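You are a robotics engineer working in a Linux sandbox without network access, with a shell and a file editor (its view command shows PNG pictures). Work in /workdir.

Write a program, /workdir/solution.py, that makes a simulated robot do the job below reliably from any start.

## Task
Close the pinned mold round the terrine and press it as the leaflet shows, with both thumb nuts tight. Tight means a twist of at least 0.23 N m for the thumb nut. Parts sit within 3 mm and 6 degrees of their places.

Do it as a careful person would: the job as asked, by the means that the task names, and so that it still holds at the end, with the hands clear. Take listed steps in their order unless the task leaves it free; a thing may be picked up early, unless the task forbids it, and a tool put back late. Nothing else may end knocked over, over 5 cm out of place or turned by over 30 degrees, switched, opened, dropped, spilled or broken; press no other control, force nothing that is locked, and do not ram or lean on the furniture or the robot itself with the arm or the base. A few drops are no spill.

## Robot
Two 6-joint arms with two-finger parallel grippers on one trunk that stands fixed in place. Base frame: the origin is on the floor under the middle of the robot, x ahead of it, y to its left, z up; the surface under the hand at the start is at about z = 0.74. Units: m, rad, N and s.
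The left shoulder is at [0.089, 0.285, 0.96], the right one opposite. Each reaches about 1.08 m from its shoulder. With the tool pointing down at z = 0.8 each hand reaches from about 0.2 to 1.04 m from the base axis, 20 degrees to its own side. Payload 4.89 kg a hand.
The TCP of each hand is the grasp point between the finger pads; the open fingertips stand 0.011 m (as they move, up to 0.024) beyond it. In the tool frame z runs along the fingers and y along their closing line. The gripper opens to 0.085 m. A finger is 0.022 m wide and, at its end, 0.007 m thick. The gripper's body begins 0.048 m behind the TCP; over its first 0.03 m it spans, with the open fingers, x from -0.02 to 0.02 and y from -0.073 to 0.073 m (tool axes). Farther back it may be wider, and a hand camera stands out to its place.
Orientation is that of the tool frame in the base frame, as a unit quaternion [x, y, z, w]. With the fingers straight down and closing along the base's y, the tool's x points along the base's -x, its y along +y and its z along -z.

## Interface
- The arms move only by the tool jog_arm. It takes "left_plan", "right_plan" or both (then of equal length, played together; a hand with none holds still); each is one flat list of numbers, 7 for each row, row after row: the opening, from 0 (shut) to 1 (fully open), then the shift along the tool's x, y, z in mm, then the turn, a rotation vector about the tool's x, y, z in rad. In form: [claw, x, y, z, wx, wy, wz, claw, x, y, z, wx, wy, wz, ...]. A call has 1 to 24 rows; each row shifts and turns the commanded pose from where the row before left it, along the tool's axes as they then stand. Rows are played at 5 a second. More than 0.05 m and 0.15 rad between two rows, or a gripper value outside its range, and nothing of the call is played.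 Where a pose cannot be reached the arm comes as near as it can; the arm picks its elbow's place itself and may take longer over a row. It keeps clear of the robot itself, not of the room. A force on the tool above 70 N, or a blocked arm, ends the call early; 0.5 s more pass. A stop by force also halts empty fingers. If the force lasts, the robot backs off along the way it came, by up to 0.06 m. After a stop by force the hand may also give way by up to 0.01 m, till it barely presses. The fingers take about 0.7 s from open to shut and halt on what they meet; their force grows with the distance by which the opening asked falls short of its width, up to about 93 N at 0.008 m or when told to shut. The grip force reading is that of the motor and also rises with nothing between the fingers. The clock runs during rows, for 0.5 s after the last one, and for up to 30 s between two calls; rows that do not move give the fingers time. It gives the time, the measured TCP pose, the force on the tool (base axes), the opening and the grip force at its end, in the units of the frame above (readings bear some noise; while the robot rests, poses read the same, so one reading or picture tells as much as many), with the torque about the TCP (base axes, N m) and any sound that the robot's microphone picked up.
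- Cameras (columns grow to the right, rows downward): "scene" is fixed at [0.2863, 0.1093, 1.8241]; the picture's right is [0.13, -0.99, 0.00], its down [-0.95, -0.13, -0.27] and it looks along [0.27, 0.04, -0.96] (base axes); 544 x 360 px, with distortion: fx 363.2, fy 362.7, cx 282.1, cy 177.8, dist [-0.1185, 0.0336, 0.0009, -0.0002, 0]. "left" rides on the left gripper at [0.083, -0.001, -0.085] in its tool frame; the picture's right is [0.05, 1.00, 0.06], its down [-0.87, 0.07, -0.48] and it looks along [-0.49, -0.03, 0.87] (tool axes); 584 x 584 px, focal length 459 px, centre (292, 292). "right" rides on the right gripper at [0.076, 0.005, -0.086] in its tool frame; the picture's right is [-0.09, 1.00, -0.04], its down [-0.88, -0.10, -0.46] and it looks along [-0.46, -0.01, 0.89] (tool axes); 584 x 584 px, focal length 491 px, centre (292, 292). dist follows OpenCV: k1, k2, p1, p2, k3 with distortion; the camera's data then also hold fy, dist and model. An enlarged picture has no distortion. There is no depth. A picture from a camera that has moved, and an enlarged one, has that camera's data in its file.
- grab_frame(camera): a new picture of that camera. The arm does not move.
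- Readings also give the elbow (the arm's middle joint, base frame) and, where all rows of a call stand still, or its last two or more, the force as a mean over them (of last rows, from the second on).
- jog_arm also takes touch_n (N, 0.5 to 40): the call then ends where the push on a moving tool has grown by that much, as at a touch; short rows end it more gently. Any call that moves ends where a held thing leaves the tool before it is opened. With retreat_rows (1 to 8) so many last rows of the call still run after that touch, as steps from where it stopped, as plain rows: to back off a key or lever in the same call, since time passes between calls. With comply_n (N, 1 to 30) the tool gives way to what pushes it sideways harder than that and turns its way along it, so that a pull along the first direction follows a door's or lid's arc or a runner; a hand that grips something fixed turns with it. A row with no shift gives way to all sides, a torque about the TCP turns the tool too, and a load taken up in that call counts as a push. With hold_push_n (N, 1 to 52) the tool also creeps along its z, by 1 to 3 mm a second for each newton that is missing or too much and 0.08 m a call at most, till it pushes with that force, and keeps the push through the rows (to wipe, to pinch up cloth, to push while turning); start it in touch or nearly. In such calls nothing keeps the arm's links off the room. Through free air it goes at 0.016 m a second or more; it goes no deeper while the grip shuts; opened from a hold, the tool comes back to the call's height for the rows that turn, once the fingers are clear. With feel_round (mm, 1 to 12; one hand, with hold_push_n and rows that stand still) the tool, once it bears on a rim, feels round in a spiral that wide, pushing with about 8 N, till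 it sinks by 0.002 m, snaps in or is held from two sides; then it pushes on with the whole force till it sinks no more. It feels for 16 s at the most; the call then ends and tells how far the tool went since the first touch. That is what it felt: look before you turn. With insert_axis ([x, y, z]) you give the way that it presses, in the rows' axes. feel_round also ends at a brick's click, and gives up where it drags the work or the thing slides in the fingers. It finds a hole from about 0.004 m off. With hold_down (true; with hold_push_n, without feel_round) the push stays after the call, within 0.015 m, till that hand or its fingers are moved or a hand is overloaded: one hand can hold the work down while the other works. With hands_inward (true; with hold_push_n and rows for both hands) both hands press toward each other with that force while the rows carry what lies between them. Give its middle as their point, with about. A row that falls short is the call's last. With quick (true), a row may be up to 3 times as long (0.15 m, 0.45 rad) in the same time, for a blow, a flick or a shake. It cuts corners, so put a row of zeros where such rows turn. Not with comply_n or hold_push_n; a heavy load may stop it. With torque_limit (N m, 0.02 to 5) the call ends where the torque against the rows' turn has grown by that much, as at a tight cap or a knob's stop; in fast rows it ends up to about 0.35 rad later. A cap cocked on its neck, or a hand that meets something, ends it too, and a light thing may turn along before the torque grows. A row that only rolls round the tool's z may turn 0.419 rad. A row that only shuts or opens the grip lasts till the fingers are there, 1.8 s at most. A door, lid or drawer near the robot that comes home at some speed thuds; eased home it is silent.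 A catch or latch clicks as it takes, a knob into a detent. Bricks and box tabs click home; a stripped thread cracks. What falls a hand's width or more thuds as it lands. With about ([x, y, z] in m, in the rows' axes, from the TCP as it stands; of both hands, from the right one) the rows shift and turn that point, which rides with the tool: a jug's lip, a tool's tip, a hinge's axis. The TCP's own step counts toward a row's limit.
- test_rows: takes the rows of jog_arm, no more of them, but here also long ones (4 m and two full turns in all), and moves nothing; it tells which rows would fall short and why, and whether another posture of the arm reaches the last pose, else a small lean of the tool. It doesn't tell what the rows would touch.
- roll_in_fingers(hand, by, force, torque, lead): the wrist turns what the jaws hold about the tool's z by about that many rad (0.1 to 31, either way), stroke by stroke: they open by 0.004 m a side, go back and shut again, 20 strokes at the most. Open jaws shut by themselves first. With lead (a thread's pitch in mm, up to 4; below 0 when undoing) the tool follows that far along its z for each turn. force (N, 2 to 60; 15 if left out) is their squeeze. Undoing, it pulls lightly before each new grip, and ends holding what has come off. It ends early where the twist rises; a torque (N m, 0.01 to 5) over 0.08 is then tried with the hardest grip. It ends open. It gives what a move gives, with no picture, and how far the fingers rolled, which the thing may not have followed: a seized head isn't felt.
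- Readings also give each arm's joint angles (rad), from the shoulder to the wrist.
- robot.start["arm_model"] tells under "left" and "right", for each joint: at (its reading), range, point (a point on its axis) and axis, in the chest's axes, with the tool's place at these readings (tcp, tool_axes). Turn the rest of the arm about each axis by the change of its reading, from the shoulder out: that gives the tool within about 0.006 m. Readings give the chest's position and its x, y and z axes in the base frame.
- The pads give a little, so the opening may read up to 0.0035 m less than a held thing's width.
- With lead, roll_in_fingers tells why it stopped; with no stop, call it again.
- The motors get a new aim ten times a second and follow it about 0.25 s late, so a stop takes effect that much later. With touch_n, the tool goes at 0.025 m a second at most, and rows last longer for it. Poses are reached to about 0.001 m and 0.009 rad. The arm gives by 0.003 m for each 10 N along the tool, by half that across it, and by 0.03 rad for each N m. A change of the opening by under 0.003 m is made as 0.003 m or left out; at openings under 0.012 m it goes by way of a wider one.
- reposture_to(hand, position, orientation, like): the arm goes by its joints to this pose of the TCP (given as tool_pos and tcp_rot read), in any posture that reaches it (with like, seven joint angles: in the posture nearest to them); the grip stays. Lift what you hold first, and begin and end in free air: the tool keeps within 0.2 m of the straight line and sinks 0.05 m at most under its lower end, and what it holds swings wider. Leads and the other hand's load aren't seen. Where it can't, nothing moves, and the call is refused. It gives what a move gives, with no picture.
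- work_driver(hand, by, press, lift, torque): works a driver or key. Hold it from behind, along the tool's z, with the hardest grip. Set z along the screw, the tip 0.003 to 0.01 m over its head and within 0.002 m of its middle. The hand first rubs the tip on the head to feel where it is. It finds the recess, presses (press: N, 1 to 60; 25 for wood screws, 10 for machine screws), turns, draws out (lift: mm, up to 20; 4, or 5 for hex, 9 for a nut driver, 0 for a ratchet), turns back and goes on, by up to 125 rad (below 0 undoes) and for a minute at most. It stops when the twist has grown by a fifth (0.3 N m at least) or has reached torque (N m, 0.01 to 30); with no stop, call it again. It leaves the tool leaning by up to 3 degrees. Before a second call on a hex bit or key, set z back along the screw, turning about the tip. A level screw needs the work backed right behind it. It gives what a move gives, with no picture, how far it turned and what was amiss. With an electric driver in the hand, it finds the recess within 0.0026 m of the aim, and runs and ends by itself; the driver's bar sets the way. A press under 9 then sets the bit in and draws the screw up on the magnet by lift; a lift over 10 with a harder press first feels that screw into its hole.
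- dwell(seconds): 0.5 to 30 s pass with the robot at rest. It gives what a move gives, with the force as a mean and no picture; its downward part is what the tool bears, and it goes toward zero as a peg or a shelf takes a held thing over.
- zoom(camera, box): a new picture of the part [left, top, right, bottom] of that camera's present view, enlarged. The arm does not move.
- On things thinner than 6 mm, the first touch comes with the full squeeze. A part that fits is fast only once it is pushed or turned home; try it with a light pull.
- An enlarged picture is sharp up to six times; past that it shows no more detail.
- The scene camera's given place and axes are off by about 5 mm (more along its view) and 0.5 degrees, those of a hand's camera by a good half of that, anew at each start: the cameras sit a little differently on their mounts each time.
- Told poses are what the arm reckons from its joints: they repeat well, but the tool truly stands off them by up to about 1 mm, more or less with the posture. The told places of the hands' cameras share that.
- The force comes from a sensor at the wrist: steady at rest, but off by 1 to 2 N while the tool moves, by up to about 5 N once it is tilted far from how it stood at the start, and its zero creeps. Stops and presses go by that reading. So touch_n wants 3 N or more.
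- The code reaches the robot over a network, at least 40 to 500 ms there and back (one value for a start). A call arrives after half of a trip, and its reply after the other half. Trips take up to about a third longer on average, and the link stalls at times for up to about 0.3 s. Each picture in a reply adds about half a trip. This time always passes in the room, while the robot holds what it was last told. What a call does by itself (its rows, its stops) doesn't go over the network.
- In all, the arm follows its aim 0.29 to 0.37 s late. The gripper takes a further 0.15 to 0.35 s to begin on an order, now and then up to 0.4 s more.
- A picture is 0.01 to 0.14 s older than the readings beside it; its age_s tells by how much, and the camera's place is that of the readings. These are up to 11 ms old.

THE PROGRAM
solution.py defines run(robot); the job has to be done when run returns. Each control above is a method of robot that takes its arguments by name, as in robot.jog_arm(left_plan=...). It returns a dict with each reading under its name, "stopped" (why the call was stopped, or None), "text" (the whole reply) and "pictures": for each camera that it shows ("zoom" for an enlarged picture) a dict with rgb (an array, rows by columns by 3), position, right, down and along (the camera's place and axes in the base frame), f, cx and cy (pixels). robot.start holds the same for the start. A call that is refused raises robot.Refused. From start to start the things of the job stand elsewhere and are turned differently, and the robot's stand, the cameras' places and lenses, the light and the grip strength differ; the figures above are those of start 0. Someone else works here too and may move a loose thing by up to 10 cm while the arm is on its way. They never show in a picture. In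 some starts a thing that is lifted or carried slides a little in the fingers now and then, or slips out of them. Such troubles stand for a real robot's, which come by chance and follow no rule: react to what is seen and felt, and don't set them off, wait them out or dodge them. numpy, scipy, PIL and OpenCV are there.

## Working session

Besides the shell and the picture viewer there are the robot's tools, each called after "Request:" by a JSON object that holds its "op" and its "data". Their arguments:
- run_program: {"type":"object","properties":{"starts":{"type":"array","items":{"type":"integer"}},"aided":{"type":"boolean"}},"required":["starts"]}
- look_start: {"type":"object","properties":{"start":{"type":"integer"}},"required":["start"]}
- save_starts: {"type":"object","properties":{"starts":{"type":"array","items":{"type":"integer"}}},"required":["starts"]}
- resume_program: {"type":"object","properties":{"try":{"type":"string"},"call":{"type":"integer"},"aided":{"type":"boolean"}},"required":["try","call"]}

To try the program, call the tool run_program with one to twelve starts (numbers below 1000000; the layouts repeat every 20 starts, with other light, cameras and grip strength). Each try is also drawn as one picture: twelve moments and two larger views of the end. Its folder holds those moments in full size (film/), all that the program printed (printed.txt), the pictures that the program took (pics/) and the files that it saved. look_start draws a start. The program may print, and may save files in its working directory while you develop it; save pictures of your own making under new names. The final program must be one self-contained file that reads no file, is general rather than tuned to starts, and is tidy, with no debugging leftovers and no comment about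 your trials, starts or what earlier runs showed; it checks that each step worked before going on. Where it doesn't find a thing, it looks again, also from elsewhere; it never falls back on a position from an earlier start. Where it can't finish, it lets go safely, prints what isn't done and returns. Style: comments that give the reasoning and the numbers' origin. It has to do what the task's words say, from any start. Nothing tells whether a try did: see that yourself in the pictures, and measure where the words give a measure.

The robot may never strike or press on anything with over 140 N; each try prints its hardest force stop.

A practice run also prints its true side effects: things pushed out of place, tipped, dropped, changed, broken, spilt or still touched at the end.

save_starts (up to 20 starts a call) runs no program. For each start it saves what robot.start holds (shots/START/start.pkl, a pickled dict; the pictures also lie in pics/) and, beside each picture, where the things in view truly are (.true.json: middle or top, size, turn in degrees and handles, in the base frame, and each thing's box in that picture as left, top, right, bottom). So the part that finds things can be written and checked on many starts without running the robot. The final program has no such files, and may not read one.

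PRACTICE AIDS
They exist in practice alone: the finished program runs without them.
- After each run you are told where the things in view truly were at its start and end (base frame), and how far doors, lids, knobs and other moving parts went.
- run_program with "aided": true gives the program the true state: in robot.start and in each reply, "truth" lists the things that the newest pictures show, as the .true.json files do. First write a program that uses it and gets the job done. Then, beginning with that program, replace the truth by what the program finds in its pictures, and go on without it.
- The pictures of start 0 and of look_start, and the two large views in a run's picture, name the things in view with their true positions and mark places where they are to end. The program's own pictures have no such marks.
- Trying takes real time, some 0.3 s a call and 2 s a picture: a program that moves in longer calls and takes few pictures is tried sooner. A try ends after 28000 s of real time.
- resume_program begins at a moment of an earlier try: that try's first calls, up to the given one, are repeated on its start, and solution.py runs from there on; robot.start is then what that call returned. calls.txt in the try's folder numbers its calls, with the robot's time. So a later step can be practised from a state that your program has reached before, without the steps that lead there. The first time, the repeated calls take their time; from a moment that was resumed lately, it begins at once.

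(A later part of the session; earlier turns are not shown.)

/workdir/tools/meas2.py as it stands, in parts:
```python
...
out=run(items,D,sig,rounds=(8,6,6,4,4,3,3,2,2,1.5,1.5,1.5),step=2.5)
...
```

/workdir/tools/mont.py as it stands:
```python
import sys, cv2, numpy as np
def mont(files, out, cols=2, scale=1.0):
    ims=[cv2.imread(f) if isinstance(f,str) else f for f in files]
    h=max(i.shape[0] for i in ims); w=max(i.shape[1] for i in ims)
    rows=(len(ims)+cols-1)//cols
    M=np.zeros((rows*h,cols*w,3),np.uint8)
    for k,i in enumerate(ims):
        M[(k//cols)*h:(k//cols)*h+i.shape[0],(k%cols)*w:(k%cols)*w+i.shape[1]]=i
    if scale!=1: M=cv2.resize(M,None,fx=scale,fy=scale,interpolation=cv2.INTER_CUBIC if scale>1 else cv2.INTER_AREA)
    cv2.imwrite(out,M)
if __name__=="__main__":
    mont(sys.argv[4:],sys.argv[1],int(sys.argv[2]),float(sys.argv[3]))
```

Request:
{"op": "run_program", "data": {"starts": [32,33,34,35,36,37,38,39], "aided": true}}

```text
start 32: the program ran to its end; ended at 74 s after 49 calls; force stops 0; side effects: none; picture: runs/009_start32/film.png
truly, at the start (base frame, m): terrine press base middle [0.704, -0.034, 0.821], turned -95.0 degrees; pork terrine middle [0.504, -0.335, 0.78], turned 129.0 degrees; long mold wall middle [0.683, 0.25, 0.779], turned -105.0 degrees; long mold wall middle [0.814, 0.277, 0.779], turned -73.0 degrees; short mold wall middle [0.52, 0.155, 0.779], turned -45.0 degrees; short mold wall middle [0.927, 0.334, 0.779], turned -163.0 degrees; mold pin middle [0.885, 0.06, 0.798], turned -106.0 degrees; mold pin middle [0.871, 0.019, 0.798], turned -119.0 degrees; mold pin middle [0.862, -0.022, 0.798], turned -106.0 degrees; mold pin middle [0.849, -0.062, 0.798], turned -101.0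 degrees; pressing plate middle [0.732, -0.313, 0.766], turned -104.0 degrees; press bar middle [0.796, 0.002, 0.753], turned 86.0 degrees; press spacer middle [0.57, -0.017, 0.753], turned 128.0 degrees; press spacer middle [0.59, -0.1, 0.753], turned 173.0 degrees; thumb nut middle [0.733, 0.181, 0.755], turned 152.0 degrees; thumb nut middle [0.842, -0.259, 0.755], turned -82.0 degrees
truly, at the end (base frame, m): terrine press base middle [0.704, -0.034, 0.821], turned -95.0 degrees; pork terrine middle [0.504, -0.335, 0.78], turned 129.0 degrees; long mold wall middle [0.683, 0.25, 0.779], turned -105.0 degrees; long mold wall middle [0.814, 0.277, 0.779], turned -73.0 degrees; short mold wall middle [0.52, 0.155, 0.779], turned -45.0 degrees; short mold wall middle [0.927, 0.334, 0.779], turned -163.0 degrees; mold pin middle [0.885, 0.06, 0.798], turned -106.0 degrees; mold pin middle [0.871, 0.019, 0.798], turned -119.0 degrees; mold pin middle [0.862, -0.022, 0.798], turned -106.0 degrees; mold pin middle [0.849, -0.062, 0.798], turned -101.0 degrees; pressing plate middle [0.732, -0.313, 0.766], turned -104.0 degrees; press bar middle [0.796, 0.002, 0.753], turned 86.0 degrees; press spacer middle [0.57, -0.017, 0.753], turned 128.0 degrees; press spacer middle [0.59, -0.1, 0.753], turned 173.0 degrees; thumb nut middle [0.733, 0.181, 0.755], turned 152.0 degrees; thumb nut middle [0.842, -0.259, 0.755], turned -82.0 degrees
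None [0.3002, 0.7803, 1.0603] [0.2998, -0.7803, 1.0602]
short left [ 0.68736598 -0.03723414  1.12194309] [-0.00056598 -0.00056586 -0.00364309]
short left [0.9375 0.06   0.956 ] [-0.0542  0.0156  0.0009]
short right [ 0.9145 -0.022   0.956 ] [-0.043  -0.0282 -0.0011]

start 33: the program ran to its end; ended at 93 s after 49 calls; force stops 0; side effects: none; picture: runs/009_start33/film.png
truly, at the start (base frame, m): terrine press base middle [0.538, -0.089, 0.801], turned 60.0 degrees; pork terrine middle [0.651, -0.474, 0.761], turned -66.0 degrees; long mold wall middle [0.649, 0.183, 0.761], turned -97.0 degrees; long mold wall middle [0.719, 0.238, 0.761], turned -98.0 degrees; short mold wall middle [0.836, 0.19, 0.761], turned 12.0 degrees; short mold wall middle [0.461, 0.18, 0.761], turned 138.0 degrees; mold pin middle [0.875, -0.015, 0.779], turned -89.0 degrees; mold pin middle [0.877, -0.055, 0.779], turned -89.0 degrees; mold pin middle [0.878, -0.095, 0.779], turned -89.0 degrees; mold pin middle [0.878, -0.135, 0.779], turned -89.0 degrees; pressing plate middle [0.774, -0.392, 0.749], turned -98.0 degrees; press bar middle [0.784, -0.127, 0.736], turned 87.0 degrees; press spacer middle [0.867, -0.367, 0.736], turned 87.0 degrees; press spacer middle [0.746, 0.193, 0.736], turned -70.0 degrees; thumb nut middle [0.907, -0.458, 0.739], turned -84.0 degrees; thumb nut middle [0.82, 0.117, 0.739], turned -120.0 degrees
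truly, at the end (base frame, m): terrine press base middle [0.538, -0.089, 0.801], turned 60.0 degrees; pork terrine middle [0.651, -0.474, 0.761], turned -66.0 degrees; long mold wall middle [0.649, 0.183, 0.761], turned -97.0 degrees; long mold wall middle [0.719, 0.238, 0.761], turned -98.0 degrees; short mold wall middle [0.836, 0.19, 0.761], turned 12.0 degrees; short mold wall middle [0.461, 0.18, 0.761], turned 138.0 degrees; mold pin middle [0.875, -0.015, 0.779], turned -89.0 degrees; mold pin middle [0.877, -0.055, 0.779], turned -89.0 degrees; mold pin middle [0.878, -0.095, 0.779], turned -89.0 degrees; mold pin middle [0.878, -0.135, 0.779], turned -89.0 degrees; pressing plate middle [0.774, -0.392, 0.749], turned -98.0 degrees; press bar middle [0.784, -0.127, 0.736], turned 87.0 degrees; press spacer middle [0.867, -0.367, 0.736], turned 87.0 degrees; press spacer middle [0.746, 0.193, 0.736], turned -70.0 degrees; thumb nut middle [0.907, -0.458, 0.739], turned -84.0 degrees; thumb nut middle [0.82, 0.117, 0.739], turned -120.0 degrees
None [0.2992, 0.7796, 1.0599] [0.3002, -0.7792, 1.0603]
short left [ 0.48719484 -0.15237192  1.08542071] [-2.19483528e-03  7.19213447e-05 -2.72070674e-03]
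short right [ 0.928 -0.015  0.94 ] [-0.0402 -0.06   -0.0018]
short right [ 0.3  -0.78  1.06] [-0.0013  0.0031 -0.0019]

start 34: the program ran to its end; ended at 83 s after 49 calls; force stops 0; side effects: none; picture: runs/009_start34/film.png
truly, at the start (base frame, m): terrine press base middle [0.506, -0.041, 0.807], turned -172.0 degrees; pork terrine middle [0.785, -0.375, 0.759], turned 88.0 degrees; long mold wall middle [0.585, 0.267, 0.766], turned -74.0 degrees; long mold wall middle [0.702, 0.219, 0.766], turned -73.0 degrees; short mold wall middle [0.474, 0.116, 0.766], turned -24.0 degrees; short mold wall middle [0.841, 0.186, 0.766], turned 119.0 degrees; mold pin middle [0.82, 0.037, 0.784], turned -96.0 degrees; mold pin middle [0.816, -0.002, 0.784], turned -96.0 degrees; mold pin middle [0.811, -0.043, 0.784], turned -96.0 degrees; mold pin middle [0.807, -0.085, 0.784], turned -96.0 degrees; pressing plate middle [0.544, -0.411, 0.759], turned 173.0 degrees; press bar middle [0.698, -0.147, 0.74], turned -87.0 degrees; press spacer middle [0.837, 0.107, 0.74], turned -158.0 degrees; press spacer middle [0.646, -0.257, 0.74], turned 4.0 degrees; thumb nut middle [0.746, -0.233, 0.743], turned 104.0 degrees; thumb nut middle [0.582, -0.213, 0.743], turned -155.0 degrees
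truly, at the end (base frame, m): terrine press base middle [0.506, -0.041, 0.807], turned -172.0 degrees; pork terrine middle [0.785, -0.375, 0.759], turned 88.0 degrees; long mold wall middle [0.585, 0.267, 0.766], turned -74.0 degrees; long mold wall middle [0.702, 0.219, 0.766], turned -73.0 degrees; short mold wall middle [0.474, 0.116, 0.766], turned -24.0 degrees; short mold wall middle [0.841, 0.186, 0.766], turned 119.0 degrees; mold pin middle [0.82, 0.037, 0.784], turned -96.0 degrees; mold pin middle [0.816, -0.002, 0.784], turned -96.0 degrees; mold pin middle [0.811, -0.043, 0.784], turned -96.0 degrees; mold pin middle [0.807, -0.085, 0.784], turned -96.0 degrees; pressing plate middle [0.544, -0.411, 0.759], turned 173.0 degrees; press bar middle [0.698, -0.147, 0.74], turned -87.0 degrees; press spacer middle [0.837, 0.107, 0.74], turned -158.0 degrees; press spacer middle [0.646, -0.257, 0.74], turned 4.0 degrees; thumb nut middle [0.746, -0.233, 0.743], turned 104.0 degrees; thumb nut middle [0.582, -0.213, 0.743], turned -155.0 degrees
None [0.2983, 0.7796, 1.0589] [0.2995, -0.7794, 1.0607]
short left [0.3  0.78 1.06] [-0.0038 -0.0031  0.0003]
short right [ 0.869 -0.002  0.944] [-0.0069 -0.0175  0.0009]
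short right [ 0.3  -0.78  1.06] [-0.0032  0.0026 -0.0005]

start 35: the program ran to its end; ended at 71 s after 47 calls; force stops 0; side effects: none; picture: runs/009_start35/film.png
truly, at the start (base frame, m): terrine press base middle [0.454, 0.043, 0.8], turned 45.0 degrees; pork terrine middle [0.695, -0.336, 0.756], turned 120.0 degrees; long mold wall middle [0.565, 0.303, 0.762], turned -86.0 degrees; long mold wall middle [0.656, 0.294, 0.762], turned -102.0 degrees; short mold wall middle [0.606, 0.223, 0.762], turned 179.0 degrees; short mold wall middle [0.778, 0.306, 0.762], turned -34.0 degrees; mold pin middle [0.745, 0.005, 0.779], turned -66.0 degrees; mold pin middle [0.76, -0.029, 0.779], turned -66.0 degrees; mold pin middle [0.775, -0.063, 0.779], turned -66.0 degrees; mold pin middle [0.79, -0.097, 0.779], turned -66.0 degrees; pressing plate middle [0.414, -0.203, 0.759], turned -171.0 degrees; press bar middle [0.657, 0.113, 0.739], turned -106.0 degrees; press spacer middle [0.467, 0.264, 0.739], turned -106.0 degrees; press spacer middle [0.752, 0.186, 0.739], turned 52.0 degrees; thumb nut middle [0.804, -0.306, 0.741], turned 59.0 degrees; thumb nut middle [0.708, -0.232, 0.741], turned 178.0 degrees
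truly, at the end (base frame, m): terrine press base middle [0.454, 0.043, 0.8], turned 45.0 degrees; pork terrine middle [0.695, -0.336, 0.756], turned 120.0 degrees; long mold wall middle [0.565, 0.303, 0.762], turned -86.0 degrees; long mold wall middle [0.656, 0.294, 0.762], turned -102.0 degrees; short mold wall middle [0.606, 0.223, 0.762], turned 179.0 degrees; short mold wall middle [0.778, 0.306, 0.762], turned -34.0 degrees; mold pin middle [0.745, 0.005, 0.779], turned -66.0 degrees; mold pin middle [0.76, -0.029, 0.779], turned -66.0 degrees; mold pin middle [0.79, -0.097, 0.779], turned -66.0 degrees; pressing plate middle [0.414, -0.203, 0.759], turned -171.0 degrees; press bar middle [0.657, 0.113, 0.739], turned -106.0 degrees; press spacer middle [0.467, 0.264, 0.739], turned -106.0 degrees; press spacer middle [0.752, 0.186, 0.739], turned 52.0 degrees; thumb nut middle [0.804, -0.306, 0.741], turned 59.0 degrees; thumb nut middle [0.708, -0.232, 0.741], turned 178.0 degrees
None [0.2996, 0.7798, 1.0594] [0.2989, -0.7792, 1.0605]
short left [0.41252728 0.06092059 1.10305126] [-0.00122728 -0.00062059 -0.00385126]

start 36: the program ran to its end; ended at 69 s after 49 calls; force stops 0; side effects: none; picture: runs/009_start36/film.png
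truly, at the start (base frame, m): terrine press base middle [0.471, 0.054, 0.813], turned -9.0 degrees; pork terrine middle [0.502, -0.289, 0.775], turned -91.0 degrees; long mold wall middle [0.469, 0.347, 0.774], turned -88.0 degrees; long mold wall middle [0.558, 0.446, 0.774], turned -122.0 degrees; short mold wall middle [0.579, 0.185, 0.774], turned 89.0 degrees; short mold wall middle [0.744, 0.396, 0.774], turned 138.0 degrees; mold pin middle [0.783, 0.293, 0.791], turned -70.0 degrees; mold pin middle [0.798, 0.257, 0.791], turned -70.0 degrees; mold pin middle [0.811, 0.22, 0.791], turned -70.0 degrees; mold pin middle [0.824, 0.184, 0.791], turned -70.0 degrees; pressing plate middle [0.739, -0.147, 0.762], turned -57.0 degrees; press bar middle [0.743, 0.131, 0.75], turned -81.0 degrees; press spacer middle [0.854, -0.036, 0.75], turned 158.0 degrees; press spacer middle [0.653, 0.218, 0.75], turned -4.0 degrees; thumb nut middle [0.663, -0.006, 0.752], turned -34.0 degrees; thumb nut middle [0.648, 0.382, 0.752], turned 98.0 degrees
truly, at the end (base frame, m): terrine press base middle [0.471, 0.054, 0.813], turned -9.0 degrees; pork terrine middle [0.502, -0.289, 0.775], turned -91.0 degrees; long mold wall middle [0.469, 0.347, 0.774], turned -88.0 degrees; long mold wall middle [0.558, 0.446, 0.774], turned -122.0 degrees; short mold wall middle [0.579, 0.185, 0.774], turned 89.0 degrees; short mold wall middle [0.744, 0.396, 0.774], turned 138.0 degrees; mold pin middle [0.783, 0.293, 0.791], turned -70.0 degrees; mold pin middle [0.798, 0.257, 0.791], turned -70.0 degrees; mold pin middle [0.811, 0.22, 0.791], turned -70.0 degrees; mold pin middle [0.824, 0.184, 0.791], turned -70.0 degrees; pressing plate middle [0.739, -0.147, 0.762], turned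 -57.0 degrees; press bar middle [0.743, 0.131, 0.75], turned -81.0 degrees; press spacer middle [0.854, -0.036, 0.75], turned 158.0 degrees; press spacer middle [0.653, 0.218, 0.75], turned -4.0 degrees; thumb nut middle [0.663, -0.006, 0.752], turned -34.0 degrees; thumb nut middle [0.648, 0.382, 0.752], turned 98.0 degrees
None [0.2997, 0.7796, 1.0586] [0.3003, -0.7794, 1.0594]
short right [0.41754029 0.0787483  1.10518856] [-0.00354029  0.0002517   0.00331144]
short right [ 0.9035 -0.036   0.954 ] [-0.0296 -0.0163 -0.0005]
short right [ 0.3  -0.78  1.06] [-0.0028  0.0025  0.0023]

start 37: the program ran to its end; ended at 76 s after 49 calls; force stops 0; side effects: none; picture: runs/009_start37/film.png
truly, at the start (base frame, m): terrine press base middle [0.585, -0.082, 0.807], turned 142.0 degrees; pork terrine middle [0.807, -0.406, 0.76], turned -117.0 degrees; long mold wall middle [0.655, 0.213, 0.767], turned -105.0 degrees; long mold wall middle [0.735, 0.188, 0.767], turned -74.0 degrees; short mold wall middle [0.571, 0.25, 0.767], turned -162.0 degrees; short mold wall middle [0.862, 0.162, 0.767], turned -2.0 degrees; mold pin middle [0.872, -0.072, 0.785], turned -104.0 degrees; mold pin middle [0.864, -0.111, 0.785], turned -104.0 degrees; mold pin middle [0.855, -0.15, 0.785], turned -104.0 degrees; mold pin middle [0.845, -0.188, 0.785], turned -104.0 degrees; pressing plate middle [0.563, -0.394, 0.761], turned 2.0 degrees; press bar middle [0.795, -0.098, 0.742], turned -100.0 degrees; press spacer middle [0.776, 0.228, 0.742], turned -177.0 degrees; press spacer middle [0.973, -0.423, 0.742], turned 79.0 degrees; thumb nut middle [0.923, 0.168, 0.745], turned -28.0 degrees; thumb nut middle [0.867, -0.246, 0.745], turned 39.0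 degrees
truly, at the end (base frame, m): terrine press base middle [0.585, -0.082, 0.807], turned 142.0 degrees; pork terrine middle [0.807, -0.406, 0.76], turned -117.0 degrees; long mold wall middle [0.655, 0.213, 0.767], turned -105.0 degrees; long mold wall middle [0.735, 0.188, 0.767], turned -74.0 degrees; short mold wall middle [0.571, 0.25, 0.767], turned -162.0 degrees; short mold wall middle [0.862, 0.162, 0.767], turned -2.0 degrees; mold pin middle [0.872, -0.072, 0.785], turned -104.0 degrees; mold pin middle [0.864, -0.111, 0.785], turned -104.0 degrees; mold pin middle [0.855, -0.15, 0.785], turned -104.0 degrees; mold pin middle [0.845, -0.188, 0.785], turned -104.0 degrees; pressing plate middle [0.563, -0.394, 0.761], turned 2.0 degrees; press bar middle [0.795, -0.098, 0.742], turned -100.0 degrees; press spacer middle [0.776, 0.228, 0.742], turned -177.0 degrees; press spacer middle [0.973, -0.423, 0.742], turned 79.0 degrees; thumb nut middle [0.923, 0.168, 0.745], turned -28.0 degrees; thumb nut middle [0.867, -0.246, 0.745], turned 39.0 degrees
None [0.2998, 0.7809, 1.0599] [0.2988, -0.7794, 1.0606]
short left [ 0.50979432 -0.11239934  1.09010573] [ 0.00170568 -0.00030066 -0.00400573]
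short left [0.967 0.168 0.947] [-4.38e-02  1.77e-02 -1.00e-04]
short left [0.3  0.78 1.06] [-0.0003 -0.0015  0.0032]
short right [ 0.925 -0.072  0.947] [-0.0202 -0.0555 -0.0012]
short right [ 1.022 -0.423  0.947] [-0.0685  0.0673  0.0002]
short right [ 0.3  -0.78  1.06] [0.0011 0.0013 0.0032]

start 38: the program ran to its end; ended at 72 s after 51 calls; force stops 0; side effects: none; picture: runs/009_start38/film.png
truly, at the start (base frame, m): terrine press base middle [0.57, -0.124, 0.821], turned 74.0 degrees; pork terrine middle [0.573, -0.443, 0.779], turned 40.0 degrees; long mold wall middle [0.644, 0.238, 0.778], turned -84.0 degrees; long mold wall middle [0.682, 0.221, 0.778], turned -87.0 degrees; short mold wall middle [0.562, 0.124, 0.778], turned -1.0 degrees; short mold wall middle [0.814, 0.276, 0.778], turned -108.0 degrees; mold pin middle [0.829, 0.068, 0.797], turned -95.0 degrees; mold pin middle [0.824, 0.025, 0.797], turned -95.0 degrees; mold pin middle [0.82, -0.019, 0.797], turned -95.0 degrees; mold pin middle [0.816, -0.062, 0.797], turned -95.0 degrees; pressing plate middle [0.81, -0.446, 0.765], turned 106.0 degrees; press bar middle [0.752, -0.09, 0.751], turned -69.0 degrees; press spacer middle [0.882, -0.313, 0.751], turned 75.0 degrees; press spacer middle [0.743, 0.134, 0.751], turned 138.0 degrees; thumb nut middle [0.867, -0.107, 0.754], turned -103.0 degrees; thumb nut middle [0.737, 0.315, 0.754], turned 66.0 degrees
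truly, at the end (base frame, m): terrine press base middle [0.57, -0.124, 0.821], turned 74.0 degrees; pork terrine middle [0.573, -0.443, 0.779], turned 40.0 degrees; long mold wall middle [0.644, 0.238, 0.778], turned -84.0 degrees; long mold wall middle [0.682, 0.221, 0.778], turned -87.0 degrees; short mold wall middle [0.562, 0.124, 0.778], turned -1.0 degrees; short mold wall middle [0.814, 0.276, 0.778], turned -108.0 degrees; mold pin middle [0.829, 0.068, 0.797], turned -95.0 degrees; mold pin middle [0.824, 0.025, 0.797], turned -95.0 degrees; mold pin middle [0.82, -0.019, 0.797], turned -95.0 degrees; mold pin middle [0.816, -0.062, 0.797], turned -95.0 degrees; press bar middle [0.752, -0.09, 0.751], turned -69.0 degrees; press spacer middle [0.743, 0.134, 0.751], turned 138.0 degrees; thumb nut middle [0.867, -0.107, 0.754], turned -103.0 degrees; thumb nut middle [0.737, 0.315, 0.754], turned 66.0 degrees
None [0.3001, 0.7807, 1.0598] [0.2986, -0.7791, 1.06]
short left [ 0.50762388 -0.1306227   1.10783773] [-0.00372388 -0.0014773  -0.00533773]
short right [ 0.8725 -0.019   0.954 ] [-0.0095 -0.0088 -0.0018]
short right [ 0.9095 -0.107   0.954 ] [ 0.0028 -0.0415 -0.0005]

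start 39: the program ran to its end; ended at 77 s after 49 calls; force stops 0; side effects: none; picture: runs/009_start39/film.png
truly, at the start (base frame, m): terrine press base middle [0.505, -0.066, 0.813], turned 67.0 degrees; pork terrine middle [0.583, -0.501, 0.771], turned -83.0 degrees; long mold wall middle [0.601, 0.235, 0.77], turned -76.0 degrees; long mold wall middle [0.652, 0.195, 0.77], turned -75.0 degrees; short mold wall middle [0.65, 0.024, 0.77], turned 5.0 degrees; short mold wall middle [0.827, 0.155, 0.77], turned -46.0 degrees; mold pin middle [0.788, -0.126, 0.789], turned -82.0 degrees; mold pin middle [0.795, -0.168, 0.789], turned -82.0 degrees; mold pin middle [0.799, -0.211, 0.789], turned -82.0 degrees; mold pin middle [0.807, -0.253, 0.789], turned -82.0 degrees; pressing plate middle [0.757, -0.445, 0.757], turned 106.0 degrees; press bar middle [0.712, -0.133, 0.743], turned -96.0 degrees; press spacer middle [0.8, 0.303, 0.743], turned -106.0 degrees; press spacer middle [0.653, -0.094, 0.743], turned 167.0 degrees; thumb nut middle [0.815, 0.243, 0.746], turned 138.0 degrees; thumb nut middle [0.941, -0.276, 0.746], turned -145.0 degrees
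truly, at the end (base frame, m): terrine press base middle [0.505, -0.066, 0.813], turned 67.0 degrees; pork terrine middle [0.583, -0.501, 0.771], turned -83.0 degrees; long mold wall middle [0.601, 0.235, 0.77], turned -76.0 degrees; long mold wall middle [0.652, 0.195, 0.77], turned -75.0 degrees; short mold wall middle [0.65, 0.024, 0.77], turned 5.0 degrees; short mold wall middle [0.827, 0.155, 0.77], turned -46.0 degrees; mold pin middle [0.788, -0.126, 0.789], turned -82.0 degrees; mold pin middle [0.795, -0.168, 0.789], turned -82.0 degrees; mold pin middle [0.799, -0.211, 0.789], turned -82.0 degrees; mold pin middle [0.807, -0.253, 0.789], turned -82.0 degrees; pressing plate middle [0.757, -0.445, 0.757], turned 106.0 degrees; press bar middle [0.712, -0.133, 0.743], turned -96.0 degrees; press spacer middle [0.8, 0.303, 0.743], turned -106.0 degrees; press spacer middle [0.653, -0.094, 0.743], turned 167.0 degrees; thumb nut middle [0.815, 0.243, 0.746], turned 138.0 degrees; thumb nut middle [0.941, -0.276, 0.746], turned -145.0 degrees
None [0.2993, 0.7793, 1.0598] [0.2999, -0.7801, 1.0595]
short left [0.3  0.78 1.06] [-0.0012 -0.002  -0.0029]
short right [ 0.984 -0.276  0.947] [-0.0451  0.0267 -0.0012]
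short right [ 0.3  -0.78  1.06] [-0.002   0.0037  0.    ]
```

```bash
cd /workdir
mkdir -p data; for i in $(seq 20 39); do cp runs/00?_start$i/log.pkl data/$i.pkl; done
cat > tools/topview.py <<'EOF'
import pickle, sys, numpy as np, cv2
sys.path.insert(0,'/workdir/tools')
from mont import mont
def top(log,res=2.2):
    z=[t for t in log['truth'] if 'base' in t['name']][0]['foot_top_z'][0]
    X,Y=np.meshgrid(np.arange(1250,250,-res)/1000,np.arange(700,-700,-res)/1000,indexing='ij')
    P=np.stack([X,Y,X*0+z],-1); out=np.zeros((*X.shape,3),np.uint8)
    for p in log['scene']:
        Q=(P-p['position'])@np.array([p['right'],p['down'],p['along']]).T
        uv=(Q[...,:2]/Q[...,2:]*p['f']+[p['cx']-.5,p['cy']-.5]).astype(np.float32)
        m=(uv>=0).all(-1)&(uv[...,0]<p['rgb'].shape[1]-1)&(uv[...,1]<p['rgb'].shape[0]-1)
        out[m]=cv2.remap(cv2.GaussianBlur(p['rgb'],(0,0),0.8),uv,None,cv2.INTER_LINEAR)[m]
    return out[...,::-1].copy()
ims=[top(pickle.load(open(f'/workdir/data/{i}.pkl','rb'))) for i in map(int,sys.argv[1:])]
mont(ims,'/workdir/v/a.png',3,1)
EOF
python3 tools/topview.py 20 22 23 26 30 32 33 34 35 36 37 38
```

```text
(no output)
```

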